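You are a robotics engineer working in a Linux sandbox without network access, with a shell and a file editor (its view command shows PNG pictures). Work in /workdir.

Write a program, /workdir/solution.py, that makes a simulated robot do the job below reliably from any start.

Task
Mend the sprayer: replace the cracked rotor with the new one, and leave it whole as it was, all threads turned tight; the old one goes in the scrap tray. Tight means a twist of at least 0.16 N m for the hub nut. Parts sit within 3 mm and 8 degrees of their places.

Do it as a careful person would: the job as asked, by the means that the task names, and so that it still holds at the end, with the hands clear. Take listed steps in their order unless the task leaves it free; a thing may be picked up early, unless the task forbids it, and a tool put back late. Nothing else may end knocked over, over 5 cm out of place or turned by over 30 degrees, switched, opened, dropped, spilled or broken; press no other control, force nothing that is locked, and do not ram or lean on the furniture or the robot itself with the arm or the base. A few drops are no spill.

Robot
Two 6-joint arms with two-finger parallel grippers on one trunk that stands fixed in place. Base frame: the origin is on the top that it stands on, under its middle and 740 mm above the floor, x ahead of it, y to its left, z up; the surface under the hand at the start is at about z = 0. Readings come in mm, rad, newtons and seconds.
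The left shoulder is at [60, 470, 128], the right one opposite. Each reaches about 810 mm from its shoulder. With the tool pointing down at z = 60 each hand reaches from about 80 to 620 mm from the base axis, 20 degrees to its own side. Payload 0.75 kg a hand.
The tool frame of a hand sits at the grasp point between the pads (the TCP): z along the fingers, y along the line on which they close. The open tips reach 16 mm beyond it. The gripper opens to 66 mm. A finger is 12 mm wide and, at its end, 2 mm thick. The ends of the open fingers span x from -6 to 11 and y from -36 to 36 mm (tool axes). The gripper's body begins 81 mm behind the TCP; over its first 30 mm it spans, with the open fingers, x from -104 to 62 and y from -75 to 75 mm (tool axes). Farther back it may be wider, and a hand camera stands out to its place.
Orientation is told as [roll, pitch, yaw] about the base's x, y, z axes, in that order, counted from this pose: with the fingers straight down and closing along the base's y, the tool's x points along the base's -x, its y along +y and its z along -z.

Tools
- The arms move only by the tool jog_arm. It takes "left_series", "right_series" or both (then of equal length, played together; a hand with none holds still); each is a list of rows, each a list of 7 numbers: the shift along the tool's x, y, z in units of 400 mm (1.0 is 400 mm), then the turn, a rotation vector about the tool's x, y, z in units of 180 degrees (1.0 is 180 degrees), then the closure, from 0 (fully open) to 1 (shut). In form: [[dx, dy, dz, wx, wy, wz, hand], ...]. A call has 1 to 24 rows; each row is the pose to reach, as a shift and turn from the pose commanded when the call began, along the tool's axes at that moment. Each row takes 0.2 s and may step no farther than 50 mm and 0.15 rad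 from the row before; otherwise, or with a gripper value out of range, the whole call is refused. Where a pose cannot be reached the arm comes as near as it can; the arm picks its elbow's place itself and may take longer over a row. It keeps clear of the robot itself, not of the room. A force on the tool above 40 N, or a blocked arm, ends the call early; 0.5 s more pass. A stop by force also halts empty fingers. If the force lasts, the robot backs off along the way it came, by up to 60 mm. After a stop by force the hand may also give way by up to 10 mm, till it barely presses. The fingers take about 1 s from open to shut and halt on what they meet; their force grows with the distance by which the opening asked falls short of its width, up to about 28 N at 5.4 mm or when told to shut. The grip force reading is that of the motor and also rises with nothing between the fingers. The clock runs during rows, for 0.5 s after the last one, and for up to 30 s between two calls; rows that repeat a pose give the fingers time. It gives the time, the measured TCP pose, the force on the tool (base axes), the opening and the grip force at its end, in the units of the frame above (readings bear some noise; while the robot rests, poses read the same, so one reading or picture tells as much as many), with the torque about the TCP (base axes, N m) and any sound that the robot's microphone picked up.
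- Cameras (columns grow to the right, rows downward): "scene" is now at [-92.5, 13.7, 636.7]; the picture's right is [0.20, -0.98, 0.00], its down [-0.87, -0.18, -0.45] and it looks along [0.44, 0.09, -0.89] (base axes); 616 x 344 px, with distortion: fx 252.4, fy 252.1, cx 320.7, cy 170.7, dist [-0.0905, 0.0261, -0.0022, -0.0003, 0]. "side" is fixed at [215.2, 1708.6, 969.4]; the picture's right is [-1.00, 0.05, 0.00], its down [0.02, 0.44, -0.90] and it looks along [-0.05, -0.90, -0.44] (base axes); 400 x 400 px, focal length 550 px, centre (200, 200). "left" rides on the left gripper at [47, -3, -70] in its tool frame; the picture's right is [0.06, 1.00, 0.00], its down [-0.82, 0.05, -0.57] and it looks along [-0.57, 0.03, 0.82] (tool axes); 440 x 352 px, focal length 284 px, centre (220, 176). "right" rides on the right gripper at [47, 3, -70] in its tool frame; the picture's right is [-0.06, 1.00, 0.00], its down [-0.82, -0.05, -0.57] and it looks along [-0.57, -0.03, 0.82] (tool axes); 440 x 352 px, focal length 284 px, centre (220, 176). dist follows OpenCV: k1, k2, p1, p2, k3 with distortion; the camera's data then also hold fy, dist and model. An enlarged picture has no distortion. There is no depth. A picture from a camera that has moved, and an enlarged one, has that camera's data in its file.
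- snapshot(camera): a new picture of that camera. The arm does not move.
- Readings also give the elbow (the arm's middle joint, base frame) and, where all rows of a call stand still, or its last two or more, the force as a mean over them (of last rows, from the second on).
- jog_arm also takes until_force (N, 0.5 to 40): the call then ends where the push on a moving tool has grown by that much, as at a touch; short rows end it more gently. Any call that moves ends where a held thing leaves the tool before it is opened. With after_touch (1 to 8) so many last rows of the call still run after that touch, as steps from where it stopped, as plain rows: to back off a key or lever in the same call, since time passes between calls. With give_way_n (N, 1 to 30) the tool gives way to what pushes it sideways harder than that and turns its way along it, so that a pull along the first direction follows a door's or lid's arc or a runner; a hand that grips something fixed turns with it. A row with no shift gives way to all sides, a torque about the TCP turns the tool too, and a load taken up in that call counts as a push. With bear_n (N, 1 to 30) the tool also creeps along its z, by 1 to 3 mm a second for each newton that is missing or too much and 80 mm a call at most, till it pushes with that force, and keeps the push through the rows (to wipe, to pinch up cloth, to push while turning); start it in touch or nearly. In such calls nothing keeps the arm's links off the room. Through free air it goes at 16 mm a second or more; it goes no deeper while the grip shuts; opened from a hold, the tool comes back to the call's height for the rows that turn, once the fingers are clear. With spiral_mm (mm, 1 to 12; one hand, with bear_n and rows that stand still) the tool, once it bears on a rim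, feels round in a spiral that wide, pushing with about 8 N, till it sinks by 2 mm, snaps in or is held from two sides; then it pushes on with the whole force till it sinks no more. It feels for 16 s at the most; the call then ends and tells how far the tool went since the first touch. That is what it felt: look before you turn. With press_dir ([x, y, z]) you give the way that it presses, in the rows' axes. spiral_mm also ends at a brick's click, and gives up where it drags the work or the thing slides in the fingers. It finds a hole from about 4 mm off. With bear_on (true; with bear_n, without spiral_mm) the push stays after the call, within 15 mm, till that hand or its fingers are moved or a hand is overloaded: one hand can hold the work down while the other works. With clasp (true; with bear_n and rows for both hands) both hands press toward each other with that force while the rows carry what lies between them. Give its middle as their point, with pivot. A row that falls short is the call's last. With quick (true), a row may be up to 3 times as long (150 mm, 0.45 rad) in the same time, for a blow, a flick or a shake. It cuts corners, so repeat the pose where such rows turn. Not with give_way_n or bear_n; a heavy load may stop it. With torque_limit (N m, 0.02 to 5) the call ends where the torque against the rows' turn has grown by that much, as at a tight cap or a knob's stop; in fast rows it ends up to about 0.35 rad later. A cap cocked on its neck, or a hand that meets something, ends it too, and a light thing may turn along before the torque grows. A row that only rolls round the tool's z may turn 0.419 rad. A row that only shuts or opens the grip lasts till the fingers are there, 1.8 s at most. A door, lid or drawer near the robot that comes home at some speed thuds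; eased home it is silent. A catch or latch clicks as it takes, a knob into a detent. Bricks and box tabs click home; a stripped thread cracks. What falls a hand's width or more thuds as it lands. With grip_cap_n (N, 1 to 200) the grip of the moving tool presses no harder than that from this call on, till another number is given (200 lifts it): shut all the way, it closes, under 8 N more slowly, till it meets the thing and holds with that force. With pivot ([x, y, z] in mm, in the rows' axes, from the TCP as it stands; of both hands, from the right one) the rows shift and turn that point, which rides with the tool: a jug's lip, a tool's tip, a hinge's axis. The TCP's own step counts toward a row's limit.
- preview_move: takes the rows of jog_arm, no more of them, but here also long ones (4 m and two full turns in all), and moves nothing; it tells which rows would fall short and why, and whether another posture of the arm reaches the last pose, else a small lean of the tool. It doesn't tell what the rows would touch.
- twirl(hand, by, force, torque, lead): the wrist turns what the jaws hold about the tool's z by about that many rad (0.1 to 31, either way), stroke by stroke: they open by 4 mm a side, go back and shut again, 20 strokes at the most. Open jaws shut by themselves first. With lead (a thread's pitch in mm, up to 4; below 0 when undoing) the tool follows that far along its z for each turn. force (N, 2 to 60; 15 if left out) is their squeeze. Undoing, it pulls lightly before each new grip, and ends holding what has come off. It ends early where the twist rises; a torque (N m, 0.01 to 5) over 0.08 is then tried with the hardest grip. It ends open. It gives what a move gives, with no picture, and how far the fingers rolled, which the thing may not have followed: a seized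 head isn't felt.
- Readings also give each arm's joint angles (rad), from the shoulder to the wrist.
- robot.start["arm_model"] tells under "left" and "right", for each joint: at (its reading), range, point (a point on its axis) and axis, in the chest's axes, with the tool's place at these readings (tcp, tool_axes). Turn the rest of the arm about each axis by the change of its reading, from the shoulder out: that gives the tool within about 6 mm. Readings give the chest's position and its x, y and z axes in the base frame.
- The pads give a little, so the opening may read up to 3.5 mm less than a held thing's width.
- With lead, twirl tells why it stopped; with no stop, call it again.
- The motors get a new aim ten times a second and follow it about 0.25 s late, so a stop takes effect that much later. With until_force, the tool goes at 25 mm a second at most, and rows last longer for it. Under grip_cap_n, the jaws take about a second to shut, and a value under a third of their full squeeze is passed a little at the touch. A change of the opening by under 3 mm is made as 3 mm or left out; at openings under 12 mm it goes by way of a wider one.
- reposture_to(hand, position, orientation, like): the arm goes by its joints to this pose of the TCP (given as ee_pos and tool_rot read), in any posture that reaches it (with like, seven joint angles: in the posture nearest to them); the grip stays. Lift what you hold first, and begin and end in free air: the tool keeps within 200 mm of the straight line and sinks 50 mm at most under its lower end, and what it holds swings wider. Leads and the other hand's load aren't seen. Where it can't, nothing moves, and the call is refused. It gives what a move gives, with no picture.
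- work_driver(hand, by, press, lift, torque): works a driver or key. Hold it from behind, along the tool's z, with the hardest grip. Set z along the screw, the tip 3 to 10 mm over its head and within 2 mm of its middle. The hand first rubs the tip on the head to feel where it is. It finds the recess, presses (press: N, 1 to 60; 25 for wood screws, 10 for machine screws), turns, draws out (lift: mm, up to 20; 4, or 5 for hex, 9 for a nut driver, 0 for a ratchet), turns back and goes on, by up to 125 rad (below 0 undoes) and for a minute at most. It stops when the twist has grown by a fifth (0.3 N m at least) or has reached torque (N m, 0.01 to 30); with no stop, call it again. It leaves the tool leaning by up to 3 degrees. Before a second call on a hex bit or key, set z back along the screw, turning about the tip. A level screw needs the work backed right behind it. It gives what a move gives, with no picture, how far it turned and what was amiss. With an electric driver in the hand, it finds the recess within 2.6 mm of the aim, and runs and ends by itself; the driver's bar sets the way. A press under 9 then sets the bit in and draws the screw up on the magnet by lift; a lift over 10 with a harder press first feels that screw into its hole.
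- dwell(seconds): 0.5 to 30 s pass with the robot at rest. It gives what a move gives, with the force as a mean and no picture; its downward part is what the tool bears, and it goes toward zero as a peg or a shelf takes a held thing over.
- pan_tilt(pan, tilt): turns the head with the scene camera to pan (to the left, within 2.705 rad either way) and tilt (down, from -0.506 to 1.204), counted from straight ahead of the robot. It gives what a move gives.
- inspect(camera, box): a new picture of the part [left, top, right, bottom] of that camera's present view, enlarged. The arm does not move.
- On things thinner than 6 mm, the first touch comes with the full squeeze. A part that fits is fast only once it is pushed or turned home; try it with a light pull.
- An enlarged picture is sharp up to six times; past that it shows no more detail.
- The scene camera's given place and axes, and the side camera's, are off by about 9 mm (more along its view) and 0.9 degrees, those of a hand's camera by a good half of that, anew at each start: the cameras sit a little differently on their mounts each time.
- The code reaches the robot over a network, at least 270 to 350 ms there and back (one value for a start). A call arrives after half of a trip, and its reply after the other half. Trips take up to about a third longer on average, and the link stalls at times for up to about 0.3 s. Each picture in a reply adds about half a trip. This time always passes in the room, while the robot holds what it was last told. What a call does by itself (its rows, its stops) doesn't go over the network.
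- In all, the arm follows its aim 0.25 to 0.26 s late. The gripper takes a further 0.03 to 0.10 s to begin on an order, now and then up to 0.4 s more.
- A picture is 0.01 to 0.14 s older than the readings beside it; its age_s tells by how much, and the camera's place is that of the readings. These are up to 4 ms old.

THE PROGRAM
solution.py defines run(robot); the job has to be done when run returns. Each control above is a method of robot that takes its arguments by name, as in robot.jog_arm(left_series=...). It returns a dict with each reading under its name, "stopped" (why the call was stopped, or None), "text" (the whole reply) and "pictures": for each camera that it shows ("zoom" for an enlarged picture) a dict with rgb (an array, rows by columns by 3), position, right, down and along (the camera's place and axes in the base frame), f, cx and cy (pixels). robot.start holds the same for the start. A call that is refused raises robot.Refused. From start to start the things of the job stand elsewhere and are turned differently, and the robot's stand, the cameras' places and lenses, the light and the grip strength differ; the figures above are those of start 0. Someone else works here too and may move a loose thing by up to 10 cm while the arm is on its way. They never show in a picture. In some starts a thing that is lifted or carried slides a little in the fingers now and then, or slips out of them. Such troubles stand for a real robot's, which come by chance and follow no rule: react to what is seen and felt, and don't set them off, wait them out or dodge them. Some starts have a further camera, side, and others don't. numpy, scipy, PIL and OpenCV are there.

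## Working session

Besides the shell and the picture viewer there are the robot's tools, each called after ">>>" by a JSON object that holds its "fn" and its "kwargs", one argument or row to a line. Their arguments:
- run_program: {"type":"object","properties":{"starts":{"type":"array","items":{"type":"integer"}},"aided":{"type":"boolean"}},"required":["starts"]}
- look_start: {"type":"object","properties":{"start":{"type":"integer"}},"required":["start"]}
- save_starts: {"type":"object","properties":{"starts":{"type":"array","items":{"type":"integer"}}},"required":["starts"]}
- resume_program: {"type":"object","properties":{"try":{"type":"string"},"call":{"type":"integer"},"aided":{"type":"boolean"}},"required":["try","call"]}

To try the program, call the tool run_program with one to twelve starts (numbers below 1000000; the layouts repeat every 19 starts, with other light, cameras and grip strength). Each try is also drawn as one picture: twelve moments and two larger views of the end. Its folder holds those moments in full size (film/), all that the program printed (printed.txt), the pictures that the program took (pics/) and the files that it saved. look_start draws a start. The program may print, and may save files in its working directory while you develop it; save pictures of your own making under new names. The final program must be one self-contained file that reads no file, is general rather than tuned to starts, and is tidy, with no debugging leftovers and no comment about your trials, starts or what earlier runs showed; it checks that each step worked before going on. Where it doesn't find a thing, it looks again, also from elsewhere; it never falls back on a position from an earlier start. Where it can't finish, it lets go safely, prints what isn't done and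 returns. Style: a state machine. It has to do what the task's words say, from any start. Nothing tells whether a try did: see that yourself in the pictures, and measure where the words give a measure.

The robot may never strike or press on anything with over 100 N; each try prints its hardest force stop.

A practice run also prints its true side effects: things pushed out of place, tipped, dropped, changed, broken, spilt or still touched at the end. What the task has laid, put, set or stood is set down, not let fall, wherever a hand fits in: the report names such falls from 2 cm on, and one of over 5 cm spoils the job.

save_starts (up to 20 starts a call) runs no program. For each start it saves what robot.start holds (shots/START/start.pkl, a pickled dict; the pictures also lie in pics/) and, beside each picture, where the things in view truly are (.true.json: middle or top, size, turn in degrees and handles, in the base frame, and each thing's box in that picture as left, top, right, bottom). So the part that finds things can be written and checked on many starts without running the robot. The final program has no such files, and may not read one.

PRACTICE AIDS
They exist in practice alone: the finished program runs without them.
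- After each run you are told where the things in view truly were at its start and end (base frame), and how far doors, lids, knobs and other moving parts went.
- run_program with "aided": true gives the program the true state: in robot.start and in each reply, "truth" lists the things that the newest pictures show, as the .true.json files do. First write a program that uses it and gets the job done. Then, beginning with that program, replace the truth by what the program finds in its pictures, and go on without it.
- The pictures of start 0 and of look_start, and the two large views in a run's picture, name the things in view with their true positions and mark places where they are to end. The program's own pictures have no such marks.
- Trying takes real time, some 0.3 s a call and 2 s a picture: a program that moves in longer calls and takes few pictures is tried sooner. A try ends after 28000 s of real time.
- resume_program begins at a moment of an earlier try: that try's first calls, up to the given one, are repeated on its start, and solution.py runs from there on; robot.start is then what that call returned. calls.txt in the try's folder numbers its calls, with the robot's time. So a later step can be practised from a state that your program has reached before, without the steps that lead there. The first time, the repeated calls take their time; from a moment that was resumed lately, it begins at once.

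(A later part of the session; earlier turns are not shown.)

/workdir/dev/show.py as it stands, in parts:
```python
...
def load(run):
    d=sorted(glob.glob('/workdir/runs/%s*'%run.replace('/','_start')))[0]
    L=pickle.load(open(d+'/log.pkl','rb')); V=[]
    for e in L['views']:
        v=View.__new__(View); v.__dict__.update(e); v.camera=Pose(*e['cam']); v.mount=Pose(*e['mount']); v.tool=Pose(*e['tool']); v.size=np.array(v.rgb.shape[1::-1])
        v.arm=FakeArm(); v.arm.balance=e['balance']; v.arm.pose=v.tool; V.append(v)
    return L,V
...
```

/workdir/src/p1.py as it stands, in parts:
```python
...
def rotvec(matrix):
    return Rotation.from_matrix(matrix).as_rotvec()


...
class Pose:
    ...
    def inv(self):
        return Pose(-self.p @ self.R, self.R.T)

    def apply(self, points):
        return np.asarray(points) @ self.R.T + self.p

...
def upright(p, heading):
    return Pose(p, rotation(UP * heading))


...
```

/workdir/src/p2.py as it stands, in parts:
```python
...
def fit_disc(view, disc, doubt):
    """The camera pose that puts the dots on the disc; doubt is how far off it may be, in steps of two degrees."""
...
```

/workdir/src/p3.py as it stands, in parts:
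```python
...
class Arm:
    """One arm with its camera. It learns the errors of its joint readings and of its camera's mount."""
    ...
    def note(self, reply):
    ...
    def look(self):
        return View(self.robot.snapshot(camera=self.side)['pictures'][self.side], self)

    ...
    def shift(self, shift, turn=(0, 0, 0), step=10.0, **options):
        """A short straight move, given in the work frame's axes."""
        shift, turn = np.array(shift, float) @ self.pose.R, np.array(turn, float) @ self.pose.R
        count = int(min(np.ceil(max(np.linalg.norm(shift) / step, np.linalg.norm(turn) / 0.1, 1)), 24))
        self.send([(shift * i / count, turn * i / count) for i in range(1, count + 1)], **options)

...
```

```bash
cd /workdir && sed -n 381,900p src/p4.py; cat src/dbg.py
```

```text
    def look_at_load(self, arm):
        """See how the part sits in the fingers now."""
        view = self.look(arm)
        part, pose = arm.part, arm.load
        pierced = part is not NUT and self.on_spindle(pose.p) and pose.p[2] + part.levels[-1] < STUD_TOP
        covers = [(SPINDLE, self.disc.at_height(0))] if pierced else []
        sightings = [fit_part(view, part, pose, IN_HAND, covers)]
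        if sightings[0].edged < 0.7 or not convincing(sightings[0]):
            sightings += [fit_part(view, part, guess, IN_HAND, covers)
                          for guess in slid_poses(view, part, pose, arm.pose, covers)]
        best = max(filter(convincing, sightings), key=lambda sighting: sighting.edged, default=None)
        if best:
            arm.hold = arm.pose.inv() @ best.pose
        return view

    # ---- picking up

    def grip_pose(self, part, pose, heading, tilt=0.0):
        ahead, height = part.pad
        return downward(pose.p + UP * height, heading, tilt) @ Pose((-ahead, 0, -PAD_Z))

    def crowding(self, arm, goal):
        """How far hand and camera would reach into what stands around this pose, the arm's own foot included."""
        room, tips = self.room, goal.apply([(FINGER_X, y, 16) for y in (-44, -36, 36, 44)])
        return (room.intrusion(goal.apply(HAND_POINTS[HAND_POINTS[:, 2] < -30]), 0, 6)
                + np.clip(room.tops[room.cells(tips)] - tips[:, 2], 0, 20).mean()
                + 3 * max(195 - span(goal.apply((0, 0, -110)) - arm.shoulder), 0))

    def hover_height(self, pose):
        """How far above its grip on a part the hand is clear of what stands there."""
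        over_sprayer = span(pose.p - self.disc.p) < 60
        return self.room.sprayer_top + 16 - pose.p[2] if over_sprayer else 65

    def choose_grip(self, arm, part):
        """The heading and tilt with which the part is best taken."""
        pose, choices = self.places[part], []
        headings = pose.heading + np.array([0, np.pi]) if is_long(part) else arm.inward + np.arange(8) * TURN / 8
        for heading, tilt in itertools.product(headings, np.arange(-0.6, 0.61, 0.1)):
            grip = self.grip_pose(part, pose, heading, tilt)
            if arm.at_ease(grip) and arm.at_ease(grip.shifted(UP * self.hover_height(pose))):
                failures = sum(span(grip.p - other.p) < 20 and np.linalg.norm(rotvec(grip.R @ other.R.T)) < 0.25
                               for other in self.failed_grips)
                cost = self.crowding(arm, grip) + 100 * abs(tilt) + 2 * abs(wrap(heading - arm.inward)) + 60 * failures
                choices.append((cost, heading, tilt))
        if not choices:
            raise Trouble('the %s is out of reach' % part.name)
        return min(choices)[1:]

    def approach(self, arm, part):
        """Bring the open fingers around a part, looking again on the way down; false if that has to start anew."""
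        heading, tilt = self.choose_grip(arm, part)
        mounted, hover = self.mounted(part), self.hover_height(self.places[part])
        for rise in (hover, min(hover - 1, 25), 0):
            before = self.places[part]
            if is_long(part):
                heading += wrap(before.heading - heading, np.pi)
            goal = self.grip_pose(part, before, heading, tilt).shifted(UP * rise)
            if rise == hover:
                self.room.travel(arm, goal)
            else:
                arm.toward(goal.shifted(UP * 2), step=6, until_force=12)
                arm.settle(goal, *((2, 4) if rise else (1, 1.5)))
            found = self.spot(self.look(arm), part, before.p, 6 if mounted else 130)
            moved = span(self.places[part].p - before.p) > (25 if rise == hover else 6)
            if not found or moved or self.turn_between(part, before) > 0.15:
                arm.shift(UP * (hover - rise))
                if not found:
                    self.find(arm, part)
                return False
        goal = self.grip_pose(part, self.places[part], heading, tilt)
        arm.settle(goal, 1.5, 1.5)
        if np.linalg.norm(goal.p - arm.pose.p) > 4:
            self.failed_grips.append(goal)
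            arm.shift(UP * hover)
            return False
        return True

    def close_on(self, arm, part):
        hold = arm.pose.inv() @ self.places[part]
        if not is_long(part):
            spare = self.places[part].heading - arm.pose.heading
            hold = hold @ upright((0, 0, 0), (wrap(spare, part.period) if part.period else 0) - spare)
        arm.grip(1.0)
        width = arm.opening
        if abs(width - part.width) > 2.8:
            arm.release()
            raise Trouble('the fingers shut to %.0f mm, which is not the %s' % (width, part.name))
        arm.part, arm.hold = part, Pose(hold.p * (1, 0, 1), hold.R)
        del self.places[part]

    def grasp(self, arm, part):
        arm.release()
        if part not in self.places:
            self.find(arm, part)
        if not any(self.approach(arm, part) for _ in range(5)):
            raise Trouble('the fingers do not get around the %s' % part.name)
        self.close_on(arm, part)

    def lift(self, arm):
        """Raise the held part straight up till it is clear."""
        start, over_sprayer = arm.pose, span(arm.load.p - self.disc.p) < 110
        clear = STUD_TOP + 10 if over_sprayer else 45
        for _ in range(12):
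            if arm.load.p[2] > clear:
                self.look_at_load(arm)
                if arm.load.p[2] > clear - 2:
                    break
            arm.toward(start.at_height(arm.pose.p[2] + min(clear + 5 - arm.load.p[2], 20)), step=5)
            arm.check_hold()
        else:
            raise Trouble('the %s is stuck' % arm.part.name)
        if over_sprayer and arm.load.p[2] < clear + 20:
            # A stretched arm dips as its joints turn back, so it leaves on a rising slope.
            back = (arm.shoulder - arm.pose.p) * (1, 1, 0)
            arm.shift(UP * 30 + 18 * back / span(back), step=6)
            arm.check_hold()

    def take(self, arm, part):
        """Pick a part up, unless the hand holds it already."""
        if arm.part is not part:
            self.grasp(arm, part)
        self.lift(arm)

    # ---- putting down

    def best_goal(self, arm, place, rise, heading=None):
        """The tool pose that puts the held part at this place, with room to rise, at a heading or as suits the arm."""
        headings = arm.inward + np.arange(8) * TURN / 8 if heading is None else np.array([heading])
        turns = headings - arm.hold.inv().heading
        if is_long(arm.part):
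            turns += wrap(place.heading - turns, np.pi)
        goals = [upright(place.p, turn) @ arm.hold.inv() for turn in turns]
        goals = [goal for goal in goals if all(arm.posture(goal.shifted(UP * z)) is not None for z in (0, rise))]
        if not goals:
            raise Trouble('the place for the %s is out of reach' % arm.part.name)
        return min(goals, key=lambda goal: self.crowding(arm, goal) + 3 * abs(wrap(goal.heading - arm.pose.heading)))

    def touch_down(self, arm, goal):
        """Lower the tool till the held part rests on something."""
        idle = 0
        while arm.pose.p[2] > goal.p[2] + 5 and idle < 3:
            before = arm.pose.p[2]
            arm.toward(goal.at_height(max(before - 7, goal.p[2] + 2)), step=2, until_force=10)
            arm.check_hold()
            idle = idle + 1 if before - arm.pose.p[2] < 1 else 0
        arm.press(-2 * UP, 8)
        arm.check_hold()

    def set_down(self, arm, place):
        """Stand the held part on a level place below the hand, let go and see where it is."""
        part = arm.part
        arm.toward(self.best_goal(arm, place, 0, arm.pose.heading).shifted(UP * 40), until_force=15)
        self.look_at_load(arm)
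        goal = self.best_goal(arm, place, 0, arm.pose.heading)
        arm.toward(goal.shifted(UP * 10), step=5, until_force=12)
        self.touch_down(arm, goal)
        if arm.load.p[2] > place.p[2] + 9:
            self.room.occupy(place.p, 40)
            raise Trouble('something is in the way under the %s' % part.name)
        self.places[part] = upright(arm.load.at_height(place.p[2]).p, arm.load.heading)
        arm.release()
        arm.shift(UP * 65)
        if not self.spot(self.look(arm), part, self.places[part].p, 40):
            self.find(arm, part)

    def parking_place(self, arm):
        """A bare spot of table near the sprayer with room for the held part and the hand."""
        room, part, choices = self.room, arm.part, []
        space = room.open_space()
        for other, pose in self.places.items():
            for point in pose.apply(spine(other)) if pose.p[2] < 20 else ():
                space = np.minimum(space, room.distance(point) - other.half[1] - 15)
        remoteness = room.distance(self.disc.p) + 5 * np.maximum(abs(room.distance(arm.shoulder) - 340) - 120, 0)
        for heading in arm.inward + np.arange(-2, 2) * TURN / 8 * is_long(part):
            under = room.spots[:, :, None] + upright((0, 0, 0), heading).apply(spine(part))[:, :2]
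            free = space[room.cells(under)].min(-1)
            cost = remoteness + 8 * np.maximum(60 - free, 0)
            for index in np.argsort(cost, axis=None)[:400:4]:
                place = upright((*room.spots.reshape(-1, 2)[index], 0), heading)
                grip = self.grip_pose(part, place, heading)
                if free.flat[index] > part.half[1] + 5 and arm.at_ease(grip):
                    choices.append((cost.flat[index] + 10 * self.crowding(arm, grip), place))
            if not is_long(part):
                break
        if not choices:
            raise Trouble('there is no free spot on the table')
        return min(choices, key=lambda choice: choice[0])[1]

    def park(self, arm, part):
        self.take(arm, part)
        place = self.parking_place(arm)
        self.room.travel(arm, self.best_goal(arm, place, 70).shifted(UP * 70))
        self.set_down(arm, place)

    def insert(self, arm, seat, gate, heading=None):
        """Lower the held part over the spindle or the stud, whose top is at gate, down to its seat."""
        def goal_at(z):
            return self.best_goal(arm, seat, 0, heading).shifted(UP * (z - seat.p[2]))

        arrival = STUD_TOP + 26 - seat.p[2]
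        first = self.best_goal(arm, seat, arrival, heading)
        heading = first.heading
        self.room.travel(arm, first.shifted(UP * arrival))
        for _ in range(3):
            for z, across in ((STUD_TOP + 9, 1.5), (gate + 4, 0.7), (gate + 3, 0.7)):
                self.look_at_load(arm)
                arm.settle(goal_at(z), across, 2.5)
            self.touch_down(arm, goal_at(seat.p[2]))
            self.look_at_load(arm)
            if arm.load.p[2] < seat.p[2] + 1.8:
                return
            arm.toward(goal_at(STUD_TOP + 14), step=5)
        raise Trouble('the %s does not go on' % arm.part.name)

    def leave_on_spindle(self, arm):
        """Let go of the held part, rise and see that it sits on its seat."""
        part = arm.part
        self.places[part] = upright(self.disc.at_height(part.seat).p, arm.load.heading)
        arm.release()
        arm.shift(UP * (self.room.sprayer_top + 35 - arm.pose.p[2]))
        self.confirm(arm, part, 6)
        if not self.seated(part):
            raise Trouble('the %s is not on its seat' % part.name)

    def fit_on_spindle(self, arm, part):
        self.take(arm, part)
        self.insert(arm, self.room.sprayer.at_height(part.seat), SHOULDER_Z)
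        self.leave_on_spindle(arm)
        self.done.add(part)

    # ---- turning the nut

    def heading_for_roll(self, arm, roll):
        """The heading over the sprayer at which the last joint reads roll."""
        return np.arctan2(*(self.disc.p - arm.shoulder)[1::-1]) - arm.sense * (roll + arm.errors[5])

    def held_in_line(self, arm):
        """Whether the held nut's axis is that of the wrist."""
        return span(arm.hold.p) < 4.5 and arm.hold.lean > np.pi - 0.08

    def grip_nut(self, arm, roll):
        """See how high the nut stands and grip it, with the wrist wound to roll."""
        if span(arm.pose.p - self.disc.p) > 8 or arm.pose.lean < np.pi - 0.1:
            self.room.travel(arm, downward(self.disc.at_height(175).p, arm.inward))
        self.confirm(arm, NUT, 6)
        arm.roll(arm.joints[-1] - roll)
        place = self.disc.at_height(self.places[NUT].p[2])
        goal = self.grip_pose(NUT, place, arm.pose.heading)
        if arm.pose.p[2] > goal.p[2] + 12:
            arm.toward(goal.shifted(UP * 6), step=6, until_force=12)
        arm.settle(goal, 1.2, 2.0)
        self.close_on(arm, NUT)
        return place.p[2]

    def leave_nut(self, arm):
        arm.check_hold()
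        self.places[NUT] = upright(self.disc.at_height(arm.load.p[2]).p, arm.load.heading)
        self.room.set_sprayer_top(arm.load.p[2] + NUT.levels[-1])
        arm.release(0.15)

    def pull(self, arm):
        """Pull lightly at what the hand holds."""
        arm.press(3 * UP, 10)
        arm.check_hold()

    def snug(self, arm):
        """Turn on in small steps till the nut is at its stop; gives the twist read."""
        twist = 0.0
        for step in range(14):
            if arm.joints[-1] < arm.chain.low[-1] + 0.15:
                return 0.0
            arm.roll(0.05, rest=3)
            twist = max(twist, arm.moment[2])
            if twist > AT_STOP or (step == 4 and twist < 0.13):
                break
        return twist


def run(robot):
    Job(robot).run()


# ================= debug wrapper (practice only)
import pickle, time, traceback, sys
np.set_printoptions(suppress=True, precision=1, linewidth=220)
DBG = dict(views=[], trace=open('trace.txt', 'w'), n=0, truth=None, t=0)
def note(*a):
    print(*a, file=DBG['trace']); DBG['trace'].flush()
def caller():
    return '>'.join(f.name for f in traceback.extract_stack()[:-2] if f.name not in ('<module>', 'run', '_run', 'wrapped', '_run_code', '_run_module_as_main', 'run_path', '_run_module_code', '<genexpr>', 'send', 'shift', 'look'))
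def fmt(pose):
    e = np.degrees(rotvec(rotation(-UP * pose.heading) @ pose.R @ (FLIP if pose.R[2, 2] < 0 else np.eye(3))))
    return '%s h%.0f t(%.1f %.1f)' % (pose.p, np.degrees(pose.heading), e[0], e[1])
class Spy:
    def __init__(s, r): s.r, s.start, s.Refused = r, r.start, r.Refused
    def __getattr__(s, k):
        def f(**kw):
            out = getattr(s.r, k)(**kw); DBG['n'] += 1; DBG['last'] = out; DBG['t'] = out.get('time_s', DBG['t'])
            if out.get('truth'): DBG['truth'] = out['truth']
            return out
        return f
_send = Arm.send
def send(self, steps, **o):
    q0 = self.joints
    _send(self, steps, **o)
    DBG.setdefault('moves', []).append(dict(side=self.side, q0=q0, q1=self.joints, step=steps[-1], o=o, stopped=self.stopped, f=self.force, m=self.moment, where=caller(), n=DBG['n'], part=self.part and self.part.name))
    extra = [l for l in DBG['last']['text'].split('\n') if l and not l.startswith(('left_', 'right_', 'chest', 'head', 'time_s', 'left joints', 'right joints', 'stopped'))]
    note('#%d %.0fs %s %s n%d %s | %s f%s mz%.2f o%.1f q7 %.2f %s %s' % (DBG['n'], DBG['t'], self.side[0], caller(), len(steps), ','.join(k[:5] for k in o), fmt(self.pose), self.force, self.moment[2], self.opening, self.joints[-1], (self.stopped or '')[:70], extra or ''))
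Arm.send = send
_vinit = View.__init__
def vinit(self, picture, arm):
    _vinit(self, picture, arm)
    self.id = len(DBG['views']); self.fits = []; self.truth = DBG['truth']; self.call = DBG['n']; self.where = caller(); self.tool = arm.pose
    DBG['views'].append(self); note('#%d   view %d' % (DBG['n'], self.id))
View.__init__ = vinit
_fit_part = fit_part
def fit_part(view, part, guess, doubt, covers=()):
    s = _fit_part(view, part, guess, doubt, covers); view.fits.append((part.name, guess.p, guess.R, s.pose.p, s.pose.R, doubt, [(a.name, b.p, b.R) for a, b in covers]))
    t = [x for x in (view.truth or []) if x['name'] == part.name]
    note('      fit v%d %s %s edged %.2f fill %.2f spill %.2f play %.1f' % (view.id, part.name, fmt(s.pose), s.edged, s.fill, s.spill, s.play), ('hold %s' % (view.arm.pose.inv() @ s.pose).p) if doubt is IN_HAND else '', ('TRUE %s y%s t%s' % (t[0]['centre'], t[0]['yaw'], t[0].get('tilt'))) if t else '')
    return s
_fit_disc = fit_disc
def fit_disc(view, disc, doubt):
    c = _fit_disc(view, disc, doubt)
    note('      disc v%d' % view.id, c and ((c @ view.camera.inv()).apply(view.tool.p) - view.tool.p, np.degrees(rotvec(c.R @ view.camera.R.T))))
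    return c
_run = run
def run(robot):
    t0 = time.time()
    jobs = []
    _init = Job.__init__
    def init(self, r): _init(self, r); jobs.append(self)
    Job.__init__ = init
    try: _run(Spy(robot))
    finally:
        j = jobs[0]
        note('disc', j.disc and fmt(j.disc), 'cpu', time.process_time())
        for a in (j.left, j.right): note(a.side, np.degrees(a.errors[:6]), a.errors[6:9], np.degrees(a.errors[9:12]), a.errors[12:], a.balance.round(2).tolist())
        pickle.dump(dict(views=[dict(id=v.id, call=v.call, side=v.arm.side, where=v.where, rgb=v.rgb, K=v.K, cam=(v.camera.p, v.camera.R), tool=(v.tool.p, v.tool.R), mount=(v.arm.mount_of(v).p, v.arm.mount_of(v).R), opening=v.opening, balance=v.arm.balance, fits=v.fits, truth=v.truth) for v in DBG['views']],
                         moves=DBG.get('moves'), start={k: v for k, v in robot.start.items() if k != 'pictures'}, carved=j.room.carved, heights=j.room.heights, disc=j.disc and (j.disc.p, j.disc.R)), open('log.pkl', 'wb'))
```

```bash
cd /workdir && cat dev/tr.sh; cat dev/resid.py; cat dev/ed.py; cat runs/020_start28/printed.txt; grep -n "fit_new_rotor" runs/020_start28/trace.txt | head -3
```

```text
#!/bin/bash
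# tr.sh RUN from to : compact trace between call numbers
f=$(ls -d /workdir/runs/${1/\//_start}*|head -1)/trace.txt
awk -v a=$2 -v b=$3 '/^#/{n=substr($1,2)+0} n>=a&&n<=b' $f | grep -v '^#[0-9]*   view' | sed -E 's/array//g; s/ +/ /g; s/\[ /[/g; s/>travel>follow/>T/; s/the commanded pose.*//; s/stopped in row/STOP/; s/\((left|right) hand\): //' | awk '{ if ($4 ~ />/) { n=split($4,p,">"); if (n>3) $4=p[1]">"p[n-1]">"p[n] } print }' | cut -c1-${4:-170}
"""resid.py RUN side : disc-measured tool pose against the bare reading"""
import sys,re
args=sys.argv[1:]
exec(open('/workdir/dev/show.py').read().split("if __name__")[0])
L,V=load(args[0]); side=args[1]; ch=Chain(L['start'],side); disc=Pose(*L['disc'])
d=sorted(glob.glob('/workdir/runs/%s*'%args[0].replace('/','_start')))[0]
ok={int(m) for m in re.findall(r'disc v(\d+) \(array',open(d+'/trace.txt').read())}
ref=None
for v in V:
    if v.side!=side or v.id not in ok or v.K[0,0]>300: continue
    m=[m for m in L['moves'] if m['side']==side and m['n']<v.call][-1]
    fk=ch.forward(m['q1']); true=v.camera@v.mount.inv()
    b=np.arctan2(*(fk.p-ch.points[1])[1::-1]); Rb=rotation(UP*b)
    print(v.id,v.where.split('>')[0][:8].ljust(8),'z%4.0f'%fk.p[2],'q',m['q1'].round(2),'d(rad,tan,z)',((true.p-fk.p)@Rb).round(1),'rot',np.degrees(rotvec(true.R@fk.R.T)@Rb).round(1),'f',(m['f']@Rb).round(0),m['part'] and m['part'][:4])
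def edit(path, *pairs):
    s=open('/workdir/src/'+path).read()
    for a,b in zip(pairs[::2],pairs[1::2]):
        assert s.count(a)==1,(s.count(a),a)
        s=s.replace(a,b)
    open('/workdir/src/'+path,'w').write(s)
def between(path, first, last, new):
    s=open('/workdir/src/'+path).read()
    assert s.count(first)==1,(s.count(first),first)
    i=s.index(first); j=s.index(last,i+1) if last else len(s)
    open('/workdir/src/'+path,'w').write(s[:i]+new+s[j:])
fit_new_rotor: the place for the new rotor is out of reach
fit_new_rotor: the new rotor does not go on
fit_new_rotor: the new rotor does not go on
fit_new_rotor: the new rotor does not go on
fit_ring: the place for the thrust ring is out of reach
The hub nut is on its seat, tightened to a reading of 0.65 N m.
The sprayer is mended.
237:#181 321s r fit_new_rotor>withdraw>travel>follow n11  | [ 223.6 -340.   323. ] h90 t(-1.0 17.5) f[2.1 2.2 2.6] mz0.01 o65.9 q7 -0.69  
238:#182 322s l fit_new_rotor>fit_on_spindle>take>grasp>release>grip n2  | [218.4 344.1 329. ] h-90 t(0.5 15.6) f[-0.1  0.5  0.6] mz-0.01 o65.9 q7 -0.81  
239:#183 326s l fit_new_rotor>fit_on_spindle>take>grasp>approach>travel>follow n14  | [401.4 227.6 247.2] h-11 t(0.3 0.8) f[-3.6  2.6 -2.4] mz0.01 o65.9 q7 0.42  
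```

```bash
cd /workdir && python3 dev/resid.py 020/28 left 2>&1 | head -80
```

```text
14 survey   z 212 q [ 0.77  0.44  1.   -0.02  1.75 -0.8 ] d(rad,tan,z) [ 5.2 -1.5  2.9] rot [-1.2 -3.8  0.7] f [-6.  0. -1.] None
15 survey   z 177 q [ 0.89  0.92  0.27 -0.03  2.01  0.3 ] d(rad,tan,z) [11.2  0.7  6.4] rot [-1.  -3.7  0.6] f [-4. -0. -0.] None
16 survey   z 162 q [ 0.89  0.83  0.49 -0.03  1.9  -0.69] d(rad,tan,z) [ 9.2 -0.9  5. ] rot [-1.  -3.6  0.6] f [11. -2.  2.] None
17 unscrew_ z 162 q [ 0.89  0.83  0.49 -0.03  1.9  -0.69] d(rad,tan,z) [ 6.3 -0.2  0.8] rot [-1.1 -3.3  0.6] f [11. -2.  2.] None
18 unscrew_ z 136 q [ 0.88  0.82  0.6  -0.01  1.81  2.58] d(rad,tan,z) [8.2 0.4 1.5] rot [-2.8 -2.3  1.1] f [ 3. -0.  2.] None
19 unscrew_ z 136 q [ 0.9   0.75  0.73 -0.04  1.71  2.62] d(rad,tan,z) [ 8.5 -0.1  1.8] rot [-2.9 -2.3  1. ] f [-8. -0. -2.] None
20 unscrew_ z 137 q [ 0.9   0.74  0.75 -0.05  1.7   2.6 ] d(rad,tan,z) [ 8.4 -0.9  1.6] rot [-3.  -2.2  1. ] f [-7. -1. -2.] None
21 unscrew_ z 136 q [ 0.9   0.74  0.75 -0.05  1.7   2.61] d(rad,tan,z) [ 8.1 -0.7  1.7] rot [-2.9 -2.3  0.9] f [-7.  1. -2.] None
22 unscrew_ z 140 q [ 0.9   0.74  0.72 -0.05  1.72  2.6 ] d(rad,tan,z) [ 8.3 -0.6  0.3] rot [-2.9 -2.1  1. ] f [-7. -0. -3.] None
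23 unscrew_ z 140 q [ 0.9   0.74  0.73 -0.05  1.71  2.61] d(rad,tan,z) [ 8.5 -0.5  1. ] rot [-3.  -2.1  0.9] f [-6. -0. -2.] None
24 unscrew_ z 142 q [ 0.9   0.73  0.74 -0.04  1.7   2.59] d(rad,tan,z) [ 8.4 -0.1  0.8] rot [-2.9 -2.1  1. ] f [-7. -0. -2.] None
25 unscrew_ z 174 q [ 0.9   0.74  0.61 -0.05  1.81  2.6 ] d(rad,tan,z) [ 8.2 -0.1  0.9] rot [-2.9 -2.2  0.7] f [-8.  0. -3.] hub 
26 park_nut z 174 q [ 0.9   0.74  0.61 -0.05  1.81  2.6 ] d(rad,tan,z) [ 8.2 -0.1  1.1] rot [-2.9 -2.2  0.8] f [-8.  0. -3.] hub 
29 park_rin z 170 q [ 0.9   0.78  0.56 -0.04  1.82 -0.7 ] d(rad,tan,z) [ 7.  -0.1  1.3] rot [-1.1 -3.5  0.8] f [-8.  0. -2.] None
30 park_rin z 140 q [ 0.89  0.81  0.61 -0.02  1.79 -0.7 ] d(rad,tan,z) [6.6 0.2 1.5] rot [-1.2 -3.3  0.9] f [ 4. -1.  1.] None
31 park_rin z 116 q [ 0.89  0.78  0.74 -0.02  1.68 -0.7 ] d(rad,tan,z) [7.2 0.5 1.3] rot [-1.2 -3.5  1.1] f [10. -0.  1.] None
32 park_rin z 163 q [ 0.89  0.8   0.54 -0.02  1.84 -0.7 ] d(rad,tan,z) [ 6.6 -0.   0.9] rot [-1.2 -3.4  0.7] f [-9.  0. -2.] thru
48 fit_new_ z 172 q [ 0.9   0.89  0.35 -0.06  1.98 -0.7 ] d(rad,tan,z) [11.6  0.6 18.2] rot [-1.6 -7.2  0.7] f [ 0. -1. -0.] new 
53 fit_new_ z 144 q [ 0.89  0.92  0.38 -0.02  1.96 -0.71] d(rad,tan,z) [12.2  0.8 13.9] rot [-1.3 -6.1  0.8] f [-7.  0. -1.] None
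64 fit_new_ z 103 q [ 0.9   0.96  0.46 -0.1   1.95  2.18] d(rad,tan,z) [ 7.4 -0.8 -0.8] rot [-2.6 -2.5  1. ] f [7. 0. 4.] new 
65 fit_new_ z 141 q [ 0.91  1.    0.24 -0.13  2.09  2.17] d(rad,tan,z) [10.4  0.3 -0.9] rot [-2.6 -1.5  0.6] f [-2.  1.  0.] new 
67 fit_new_ z 134 q [ 0.91  0.87  0.52 -0.13  1.91  2.19] d(rad,tan,z) [6.7 0.2 0.1] rot [-2.7 -2.3  0.9] f [-8. -0. -3.] new 
68 fit_new_ z 114 q [ 0.9   0.89  0.56 -0.13  1.86  2.2 ] d(rad,tan,z) [ 7.3 -1.1 -0. ] rot [-2.6 -2.4  0.8] f [-8.  2.  1.] new 
73 fit_new_ z  98 q [ 0.88  0.66  1.02  0.03  1.39 -0.97] d(rad,tan,z) [7.6 1.4 2.2] rot [-1.7 -3.5  1.4] f [-18.  -3.   6.] new 
75 fit_new_ z 148 q [ 0.87  0.64  0.88  0.05  1.56 -0.96] d(rad,tan,z) [7.5 1.4 2.9] rot [-1.5 -3.4  1.3] f [9. 1. 1.] new 
76 fit_new_ z 128 q [ 0.87  0.65  0.93  0.05  1.5  -0.97] d(rad,tan,z) [7.7 1.5 3.1] rot [-1.7 -3.4  1.3] f [-6.  0. -2.] new 
77 fit_new_ z 112 q [ 0.87  0.65  0.99  0.05  1.44 -0.97] d(rad,tan,z) [7.5 0.9 2.1] rot [-1.8 -3.4  1.4] f [-3. -2.  2.] new 
78 fit_new_ z 145 q [ 0.87  0.68  0.83  0.05  1.6  -0.96] d(rad,tan,z) [7.1 1.2 2.2] rot [-2.  -3.6  1. ] f [-8. -1. -3.] new 
80 fit_new_ z 133 q [ 0.87  0.65  0.92  0.04  1.52 -0.96] d(rad,tan,z) [8.  1.4 3.7] rot [-1.6 -3.5  1.3] f [-8.  0. -2.] new 
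81 fit_new_ z  97 q [ 0.87  0.66  1.03  0.06  1.39 -0.98] d(rad,tan,z) [7.8 0.9 2.8] rot [-1.6 -3.5  1.4] f [ 9. -1.  6.] new 
85 fit_new_ z 130 q [ 0.87  0.64  0.94  0.05  1.5  -0.97] d(rad,tan,z) [7.3 1.  2.1] rot [-1.6 -3.4  1.4] f [-7.  1. -2.] new 
86 fit_new_ z  97 q [ 0.87  0.67  1.    0.06  1.41 -0.98] d(rad,tan,z) [7.8 0.5 3.2] rot [-1.7 -3.4  1.5] f [19. -5.  4.] new 
87 fit_new_ z 135 q [ 0.84  0.7   0.83  0.04  1.63 -0.94] d(rad,tan,z) [7.5 1.2 1.2] rot [-1.7 -3.6  1.2] f [-5. -0. -3.] new 
88 fit_new_ z 149 q [ 0.87  0.66  0.85  0.05  1.58 -0.96] d(rad,tan,z) [7.9 0.9 2.8] rot [-1.5 -3.3  1.2] f [10.  0. -0.] new 
89 fit_new_ z 131 q [ 0.87  0.64  0.94  0.05  1.5  -0.97] d(rad,tan,z) [7.5 1.1 2.9] rot [-1.6 -3.3  1.4] f [8. 0. 1.] new 
90 fit_new_ z  97 q [ 0.87  0.65  1.03  0.05  1.39 -0.97] d(rad,tan,z) [8.5 0.9 2.1] rot [-1.7 -3.7  1.5] f [ 4. -1.  4.] new 
91 fit_new_ z 146 q [ 0.87  0.68  0.83  0.05  1.61 -0.96] d(rad,tan,z) [7.6 1.1 2.5] rot [-1.6 -3.2  1.3] f [-7.  0. -3.] new 
92 fit_new_ z 147 q [ 0.87  0.65  0.86  0.05  1.57 -0.96] d(rad,tan,z) [7.7 2.4 2.6] rot [-1.6 -3.3  1.3] f [ 8. -0.  0.] new 
93 fit_new_ z 131 q [ 0.87  0.64  0.94  0.05  1.5  -0.97] d(rad,tan,z) [7.8 1.4 2.7] rot [-1.7 -3.4  1.3] f [-6. -1. -1.] new 
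94 fit_new_ z  97 q [ 0.87  0.65  1.03  0.05  1.38 -0.98] d(rad,tan,z) [7.8 0.6 2.9] rot [-1.7 -3.6  1.5] f [11. -3.  3.] new 
95 fit_new_ z 168 q [ 0.86  0.71  0.68  0.05  1.73 -0.95] d(rad,tan,z) [ 7.3 -0.3  2.6] rot [-1.1 -3.3  1.2] f [-9.  0. -4.] new 
97 fit_new_ z 148 q [ 0.87  0.65  0.87  0.06  1.55 -0.97] d(rad,tan,z) [ 5.8 -0.2  2.4] rot [-1.  -3.1  1.4] f [ 2. -0. -0.] new 
98 fit_new_ z 128 q [ 0.87  0.66  0.92  0.06  1.51 -0.98] d(rad,tan,z) [7.7 1.6 3. ] rot [-1.6 -3.4  1.4] f [-1. -0.  0.] new 
99 fit_new_ z  94 q [ 0.87  0.66  1.03  0.05  1.39 -0.98] d(rad,tan,z) [7.9 0.5 2.4] rot [-1.5 -3.5  1.6] f [ 4. -1.  3.] new 
100 fit_new_ z 152 q [ 0.87  0.68  0.79  0.05  1.63 -0.96] d(rad,tan,z) [7.4 0.9 1.9] rot [-1.2 -3.4  1.3] f [-9. -0. -2.] None
105 fit_ring z 174 q [ 0.89  0.84  0.44 -0.02  1.93 -0.7 ] d(rad,tan,z) [10.1  0.2 10. ] rot [-1.1 -5.   0.7] f [-7.  0. -2.] thru
117 fit_ring z 158 q [ 0.81  0.61  0.91  0.18  1.51 -0.79] d(rad,tan,z) [7.7 1.1 4.3] rot [-1.  -3.4  1.8] f [9. 1. 1.] None
118 fit_ring z 167 q [ 0.89  0.75  0.62 -0.01  1.8  -0.7 ] d(rad,tan,z) [6.7 0.4 1.2] rot [-1.2 -3.4  0.9] f [-9.  0. -3.] None
119 fit_ring z 139 q [ 0.89  0.8   0.63 -0.02  1.78 -0.7 ] d(rad,tan,z) [7.  0.5 1.6] rot [-1.1 -3.4  0.9] f [ 2. -0.  2.] None
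120 fit_ring z 118 q [ 0.89  0.78  0.73 -0.02  1.69 -0.7 ] d(rad,tan,z) [6.6 0.1 0.9] rot [-1.2 -3.3  1. ] f [-2.  0. -2.] None
121 fit_ring z 165 q [ 0.89  0.83  0.48 -0.02  1.88 -0.7 ] d(rad,tan,z) [ 6.1 -0.1  0.9] rot [-1.2 -3.4  0.7] f [-9.  0. -3.] thru
122 fit_ring z 183 q [ 0.89  0.82  0.44 -0.02  1.92 -0.71] d(rad,tan,z) [ 6.  -0.3  0.8] rot [-1.2 -3.4  0.7] f [-7. -0. -1.] thru
123 fit_ring z 149 q [ 0.89  0.83  0.53 -0.02  1.84 -0.7 ] d(rad,tan,z) [6.1 0.6 0.3] rot [-1.1 -3.3  0.9] f [-9.  1. -2.] thru
124 fit_ring z 130 q [ 0.89  0.78  0.68 -0.01  1.72 -0.7 ] d(rad,tan,z) [7.2 0.4 0.8] rot [-1.2 -3.3  1.1] f [11. -0.  1.] thru
125 fit_ring z 115 q [ 0.89  0.76  0.78 -0.01  1.64 -0.7 ] d(rad,tan,z) [ 7.1 -0.   1.2] rot [-1.2 -3.4  1.1] f [-1. -0.  8.] thru
126 fit_ring z 154 q [ 0.89  0.81  0.56 -0.01  1.82 -0.7 ] d(rad,tan,z) [ 6.3 -0.3  1.5] rot [-1.1 -3.5  0.8] f [-8.  0. -3.] None
131 start_nu z 177 q [ 0.88  0.84  0.42 -0.    1.92  2.61] d(rad,tan,z) [10.7 -0.7  7.1] rot [-2.8 -3.4  0.7] f [-6.  1. -2.] hub 
132 start_nu z 141 q [ 0.89  0.76  0.7  -0.04  1.75  2.61] d(rad,tan,z) [8.5 0.5 0.7] rot [-2.8 -2.2  1. ] f [11.  0.  2.] hub 
133 start_nu z 144 q [ 0.9   0.75  0.7  -0.05  1.73  2.61] d(rad,tan,z) [ 8.5 -0.6  0.9] rot [-2.9 -2.1  0.8] f [10. -0.  1.] hub 
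134 start_nu z 138 q [ 0.9   0.74  0.75 -0.05  1.69  2.61] d(rad,tan,z) [ 8.3 -0.3  1.8] rot [-3.  -2.2  1. ] f [9. 1. 3.] hub 
135 tighten_ z 140 q [ 0.9   0.72  0.77 -0.05  1.68 -2.59] d(rad,tan,z) [8.2 0.3 1.6] rot [-2.9 -3.3  1. ] f [-5. -0. -2.] None
136 tighten_ z 136 q [ 0.9   0.76  0.7  -0.04  1.74 -2.62] d(rad,tan,z) [ 8.2 -0.1  1. ] rot [-2.8 -3.3  0.9] f [-8.  0. -2.] None
137 tighten_ z 135 q [ 0.9   0.74  0.74 -0.05  1.7  -2.61] d(rad,tan,z) [8.  0.9 0.9] rot [-2.8 -3.2  1. ] f [ 5. -0.  2.] None
138 tighten_ z 134 q [ 0.9   0.76  0.72 -0.05  1.72 -2.61] d(rad,tan,z) [8.4 0.7 0.2] rot [-2.9 -3.3  0.9] f [ 2. -0.  2.] None
139 tighten_ z 133 q [ 0.9   0.75  0.73 -0.05  1.71 -2.6 ] d(rad,tan,z) [ 7.7 -0.1  0.3] rot [-2.9 -3.3  1. ] f [-1.  0.  0.] None
140 tighten_ z 130 q [ 0.9   0.76  0.73 -0.05  1.71 -2.62] d(rad,tan,z) [8.4 0.8 1.5] rot [-2.9 -3.5  1. ] f [-1. -1.  0.] None
141 tighten_ z 130 q [ 0.9   0.76  0.74 -0.05  1.7  -2.6 ] d(rad,tan,z) [7.9 0.6 1.4] rot [-2.9 -3.4  1. ] f [ 3. -0.  1.] None
142 tighten_ z 130 q [ 0.9   0.75  0.75 -0.05  1.69  1.08] d(rad,tan,z) [ 7.5 -1.1  0.4] rot [-1.6 -1.9  0.9] f [ 6. -0.  1.] None
143 check    z 167 q [ 0.89  0.78  0.57 -0.03  1.85 -0.7 ] d(rad,tan,z) [7.4 0.6 1.3] rot [-1.2 -3.4  0.8] f [11. -0.  2.] None
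```

```bash
cd /workdir && dev/tr.sh 020/28 186 215 200; python3 - <<'E'
import pickle,numpy as np
L=pickle.load(open('/workdir/runs/020_start28/log.pkl','rb'))
print(L['start']['arm_model']['left'])
print(L['disc'])
E
tail -5 runs/020_start28/trace.txt; cat dev/show.py
```

```text
#186 332s l fit_new_rotor>approach>toward n8 until | [391.2 236.4 45.6] h-11 t(-0.0 -0.2) f[0.4 -0.5 1. ] mz0.02 o65.9 q7 0.42
#187 333s l fit_new_rotor>settle>toward n1 | [391.3 235.8 41.3] h-11 t(0.3 0.6) f[-4.3 2.1 -0.4] mz0.00 o65.9 q7 0.42
#188 334s l fit_new_rotor>settle>toward n1 | [392.8 233. 41.7] h-11 t(0.2 0.3) f[-2.9 2.8 0.1] mz0.03 o65.9 q7 0.42
#189 335s l fit_new_rotor>settle>toward n1 | [394.3 232.1 40.6] h-11 t(0.2 0.3) f[-3.2 2.9 0. ] mz0.01 o65.9 q7 0.42
 fit v45 new rotor [390.1 234.1 -1.3] h169 t(0.4 1.2) edged 0.97 fill 0.98 spill 0.00 play 0.2 TRUE [389.0, 226.0, 11.0] y169.0 t0
#191 337s l fit_new_rotor>approach>toward n4 until | [396. 229.9 26.8] h-11 t(-0.5 -0.8) f[1.6 -0.3 2.1] mz0.02 o65.9 q7 0.42
#192 338s l fit_new_rotor>settle>toward n1 until | [392.7 233.2 21. ] h-11 t(-0.2 -0.3) f[0.5 0.2 1.5] mz0.01 o65.9 q7 0.42
 fit v46 new rotor [389.6 234.3 -0.6] h169 t(0.4 0.9) edged 0.98 fill 0.98 spill 0.00 play 0.1 TRUE [389.0, 226.0, 11.0] y169.0 t0
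#194 341s l fit_new_rotor>close_on>grip n2 | [392.3 233.6 19.8] h-11 t(-0.2 -0.1) f[1.5 -1.4 3.4] mz0.00 o51.1 q7 0.42
#195 342s l fit_new_rotor>lift>toward n4 | [388.7 236.2 26.6] h-11 t(0.5 1.5) f[-0.2 -0.5 -4.1] mz0.03 o51.1 q7 0.42
#196 344s l fit_new_rotor>lift>toward n5 | [393.7 233.4 46.4] h-11 t(0.2 0.2) f[-0.4 -1.2 -3.6] mz0.00 o51.1 q7 0.42
#197 346s l fit_new_rotor>lift>toward n5 | [393.2 232.8 67.2] h-11 t(-0.3 -0.2) f[2.5 -1.3 -2.7] mz0.03 o51.1 q7 0.41
 fit v47 new rotor [390.7 233.9 47. ] h169 t(0.9 2.2) edged 0.94 fill 0.99 spill 0.06 play 0.1 hold [2.8 0.7 20.2] TRUE [389.0, 226.0, 60.0] y169.0 t1
#199 349s l fit_new_rotor>insert>T n4 | [394.3 231.3 158.8] h-11 t(-0.5 -0.3) f[0. -0.2 -2.9] mz-0.04 o51.1 q7 0.41
#200 352s l fit_new_rotor>insert>T n12 | [393.7 234.4 168.4] h-89 t(0.7 1.6) f[1.3 -1.2 -2. ] mz0.06 o51.1 q7 -0.93
#201 355s l fit_new_rotor>insert>T n8 | [406.7 47.4 174.1] h-90 t(1.0 1.8) f[-0.5 -0.7 -0.2] mz-0.04 o51.1 q7 -0.70
 disc v48 (([2.4, -2.2, 16.2]), ([-3.2, -2.1, 0.3]))
 fit v48 new rotor [411.9 46.3 166.1] h91 t(-1.9 3.0) edged 0.81 fill 0.96 spill 0.20 play 0.1 hold [1.7 1.5 24.3] TRUE [402.0, 45.0, 176.0] y90.0 t4
#203 358s l fit_new_rotor>settle>toward n3 until | [407.4 49.2 159.3] h-90 t(1.8 0.9) f[4. -5.6 -0.5] mz0.00 o51.1 q7 -0.69
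#204 359s l fit_new_rotor>settle>toward n1 | [407.4 49.5 158.6] h-90 t(1.8 1.0) f[5.2 -5.8 0.8] mz0.00 o51.1 q7 -0.69
#205 360s l fit_new_rotor>settle>toward n1 | [405.8 50.1 159.9] h-90 t(1.5 1.3) f[-3.4 3.7 -2. ] mz0.01 o51.1 q7 -0.69
#206 361s l fit_new_rotor>settle>toward n1 | [405.3 49.3 159.9] h-90 t(1.5 1.3) f[0.2 -0.5 0.7] mz0.02 o51.1 q7 -0.70
#207 362s l fit_new_rotor>settle>toward n1 | [404.9 49.2 156.6] h-90 t(1.3 1.9) f[-4.5 7.3 -2.1] mz0.03 o51.1 q7 -0.70
 disc v49 None
 fit v49 new rotor [405.4 53.1 136.5] h90 t(-0.4 -0.2) edged 0.86 fill 0.93 spill 0.11 play 0.1 hold [3.3 0.1 20.2] TRUE [391.0, 57.0, 132.0] y89.0 t3
#209 364s l fit_new_rotor>settle>toward n2 until | [405.8 47.2 144.8] h-90 t(1.4 1.4) f[2.7 -3.9 11.2] mz0.02 o51.1 q7 -0.70
#210 365s l fit_new_rotor>settle>toward n1 until | [405.5 47.5 144.6] h-89 t(1.9 0.8) f[0.4 -1.1 16.6] mz0.00 o51.1 q7 -0.69
#211 366s l fit_new_rotor>settle>toward n1 until | [405.7 47.3 143.8] h-89 t(1.7 0.6) f[-3.9 3. 18.2] mz0.05 o51.1 q7 -0.69
#212 368s l fit_new_rotor>settle>toward n1 until | [405.9 47.1 143.3] h-90 t(1.6 0.6) f[-8.6 8.2 22. ] mz-0.04 o51.4 q7 -0.69
#213 369s l fit_new_rotor>settle>toward n1 until | [405.8 46.9 141.6] h-90 t(1.4 0.7) f[-2.3 1.5 27. ] mz0.01 o51.4 q7 -0.69
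#214 370s l fit_new_rotor>settle>toward n1 until | [410.7 46.9 118.3] h-90 t(0.3 2.2) f[4.6 -6. 15. ] mz0.05 o47.4 q7 -0.70
 disc v50 None
 fit v50 new rotor [410.3 51.3 99.6] h89 t(0.6 -1.1) edged 0.13 fill 0.84 spill 0.75 play 1.0 hold [3.7 -0.5 18.9] TRUE [398.0, 57.0, 113.0] y104.0 t28
 fit v50 new rotor [416.3 46.2 98.4] h107 t(5.3 14.2) edged 0.31 fill 0.92 spill 0.63 play 0.3 hold [-1.5 5.5 20. ] TRUE [398.0, 57.0, 113.0] y104.0 t28
 fit v50 new rotor [411.7 47.3 119. ] h102 t(3.6 30.9) edged 0.78 fill 0.97 spill 0.24 play 0.1 hold [0.5 1. -0.6] TRUE [398.0, 57.0, 113.0] y104.0 t28
 fit v50 new rotor [415.9 49.1 98.5] h109 t(2.6 7.4) edged 0.31 fill 0.92 spill 0.63 play 0.4 hold [1.4 5.1 20. ] TRUE [398.0, 57.0, 113.0] y104.0 t28
 fit v50 new rotor [416.3 46.2 98.4] h107 t(5.3 14.3) edged 0.31 fill 0.92 spill 0.63 play 0.3 hold [-1.5 5.5 20. ] TRUE [398.0, 57.0, 113.0] y104.0 t28
{'at': [1.04999, 0.25621, 0.0, 1.03638, -0.00052, 1.86593, 1.0451], 'range': [[-3.05433, 3.05433], [-1.81514, 1.22173], [0.0, 0.0], [0.03491, 3.10669], [-3.05433, 3.05433], [-1.8326, 2.19911], [-3.05433, 3.05433]], 'point': [[60.0, 470.0, -48.0], [60.0, 470.0, 0.0], [60.0, 470.0, 0.0], [126.5, 354.1, 275.2], [222.2, 187.3, 330.1], [270.0, 103.9, 357.6], [269.2, 105.4, 252.8]], 'axis': [[0.0, 0.0, -1.0], [0.8675, 0.4975, 0.0], [0.0, 0.0, 0.0], [0.8675, 0.4975, 0.0], [-0.4784, 0.8341, -0.2747], [0.8674, 0.4976, 0.0005], [0.0079, -0.0149, 0.9999]], 'slides': [False, False, False, False, False, False, False], 'tcp': [268.5, 106.8, 157.8], 'tool_axes': [[-1.0, 0.004, 0.0072], [0.0041, 0.9999, 0.0149], [-0.0071, 0.0149, -0.9999]]}
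(array([407.92398162,  50.87809207,  60.5       ]), array([[ 0.01103395,  0.99993912,  0.        ],
       [-0.99993912,  0.01103395,  0.        ],
       [ 0.        ,  0.        ,  1.        ]]))
      fit v143 new rotor [408.8  51.6  75.6] h92 t(-0.1 -0.1) edged 0.97 fill 0.97 spill 0.08 play 0.5  TRUE [399.0, 51.0, 86.0] y92.0 t0
#802 1298s l check>withdraw>travel>follow n16  | [218.  343.  331.7] h-90 t(1.3 15.5) f[ 1.9 -1.1  2.1] mz-0.05 o65.9 q7 -0.80  
disc [407.9  50.9  60.5] h-89 t(0.0 0.0) cpu 149.866032821
left [-0.4 -2.   3.7  1.1 -5.4  0.7] [ 3.4 -2.7  0.1] [ 0.6 -0.2  0.9] [  2.2 -22.2  -5.6   0. ] [0.97, 1.0, 134.18]
right [-0.6  0.3 -0.5 -0.4 -1.3 -4.9] [-7.2  4.4 -2.3] [-0.   0.  -0.2] [ 2.5 16.6 -0.6  0.1] [1.04, 1.0, 153.85]
"""show.py RUN ids... [-m colour] : views with fitted silhouettes"""
import sys,pickle,glob
exec(''.join(open('/workdir/src/p%d.py'%i).read() for i in (1,2,3,4)))
sys.path.insert(0,'/workdir/dev'); from mos import mosaic
np.set_printoptions(suppress=True,linewidth=200,precision=2)
PARTS={p.name:p for p in (NUT,RING,OLD,NEW,TRAY)}
class FakeArm:
    def mount_of(s,v): return v.mount
def load(run):
    d=sorted(glob.glob('/workdir/runs/%s*'%run.replace('/','_start')))[0]
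    L=pickle.load(open(d+'/log.pkl','rb')); V=[]
    for e in L['views']:
        v=View.__new__(View); v.__dict__.update(e); v.camera=Pose(*e['cam']); v.mount=Pose(*e['mount']); v.tool=Pose(*e['tool']); v.size=np.array(v.rgb.shape[1::-1])
        v.arm=FakeArm(); v.arm.balance=e['balance']; v.arm.pose=v.tool; V.append(v)
    return L,V
def draw(v,fits,colour=None):
    im=v.rgb[:,:,::-1].copy(); yy,xx=np.mgrid[:352,:440]; px=np.c_[xx.ravel(),yy.ravel()]
    if colour: m=v.mask(colour); im[m]=im[m]//2+np.array([127,0,127],np.uint8)
    cont=lambda m,c: cv2.drawContours(im,cv2.findContours(m.astype(np.uint8),cv2.RETR_LIST,cv2.CHAIN_APPROX_NONE)[0],-1,c,1)
    cont(~v.clear(),(255,128,0))
    for part,pose in fits: cont((outside(v,px,part,pose)<0).reshape(352,440),(0,255,0))
    return im
if __name__=='__main__':
    a=sys.argv[2:]; colour=None
    if '-m' in a: i=a.index('-m'); colour=a[i+1]; del a[i:i+2]
    L,V=load(sys.argv[1]); ids=[]
    for t in a: ids+= list(range(int(t.split('-')[0]),int(t.split('-')[1])+1)) if '-' in t else [int(t)]
    ids=[i for i in ids if i<len(V)]
    ims=[draw(V[i],[(PARTS[f[0]],Pose(f[3],f[4])) for f in {f[0]:f for f in V[i].fits}.values()],colour) for i in ids]
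    n=len(ids); mosaic(ims,ids,'/workdir/v/a.png',cols=min(n,3) if n<=9 else 4,size=None if n<=6 else (330,264))
```

```bash
cd /workdir && sed -n 198,204p runs/020_start28/calls.txt | cut -c1-150; cat src/p1.py src/p2.py src/p3.py > /tmp/t.py && cat >> /tmp/t.py <<'E'
np.set_printoptions(suppress=True, precision=2, linewidth=200)
def run(robot):
    start = dict(robot.start)
    import pickle
    L = pickle.load(open('/workdir/runs/020_start28/log.pkl','rb')) if False else None
    start['arm_model'] = {'left': ARM}
    class R:
        def __getattr__(s,k): return getattr(robot,k)
    r = R(); r.start = start
    arm = Arm(r, 'left'); arm.closure = 1.0
    arm.errors = np.r_[np.radians([-0.4,-2.,3.7,1.1,-5.4,0.7]), 3.4,-2.7,0.1, np.radians([0.6,-0.2,0.9]), 0,0,0,0]
    arm.note(start)
    disc = None
    def see(tag):
        nonlocal disc
        v = arm.look()
        if disc is None:
            for spot in [np.array([400,50,60.5]),np.array([410,35,60.5]),np.array([410,50,55])]:
                c = fit_disc(v, Pose(spot), 3)
                if c is not None:
                    disc = v.camera @ c.inv() @ Pose(spot); disc = upright(disc.p, disc.heading); break
        c = fit_disc(v, disc, 3)
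        if c is None: print(tag, 'none', arm.joints, arm.pose.p); return
        print(tag, 'q', arm.joints, 'pose', arm.pose.p, 'd', (c @ v.camera.inv()).apply(arm.pose.p) - arm.pose.p, np.degrees(rotvec(c.R @ v.camera.R.T)), 'mount', v.mount.p, 'f', arm.force)
    see('a')
    see('b')
    arm.note(robot.dwell(seconds=3)); see('dwell3')
    arm.note(robot.dwell(seconds=10)); see('dwell10')
    for i in range(4):
        arm.shift((0,0,-5)); see('down')
    for i in range(5):
        arm.shift((0,0,8)); see('up')
    for i in range(3):
        arm.shift((0,0,-8)); see('down')
    arm.shift((0,100,0)); arm.shift((0,-100,0), step=25); see('back')
    arm.note(robot.dwell(seconds=3)); see('dwell3')
E
python3 - <<'E'
import pickle
L=pickle.load(open('/workdir/runs/020_start28/log.pkl','rb'))
open('/workdir/solution.py','w').write(open('/tmp/t.py').read()+'\nARM = %r\n'%L['start']['arm_model']['left'])
E
```

```text
198 346.2 s snapshot
199 348.9 s jog_arm
200 352.1 s jog_arm
201 354.6 s jog_arm
202 354.9 s snapshot
203 357.6 s jog_arm
204 358.6 s jog_arm
```

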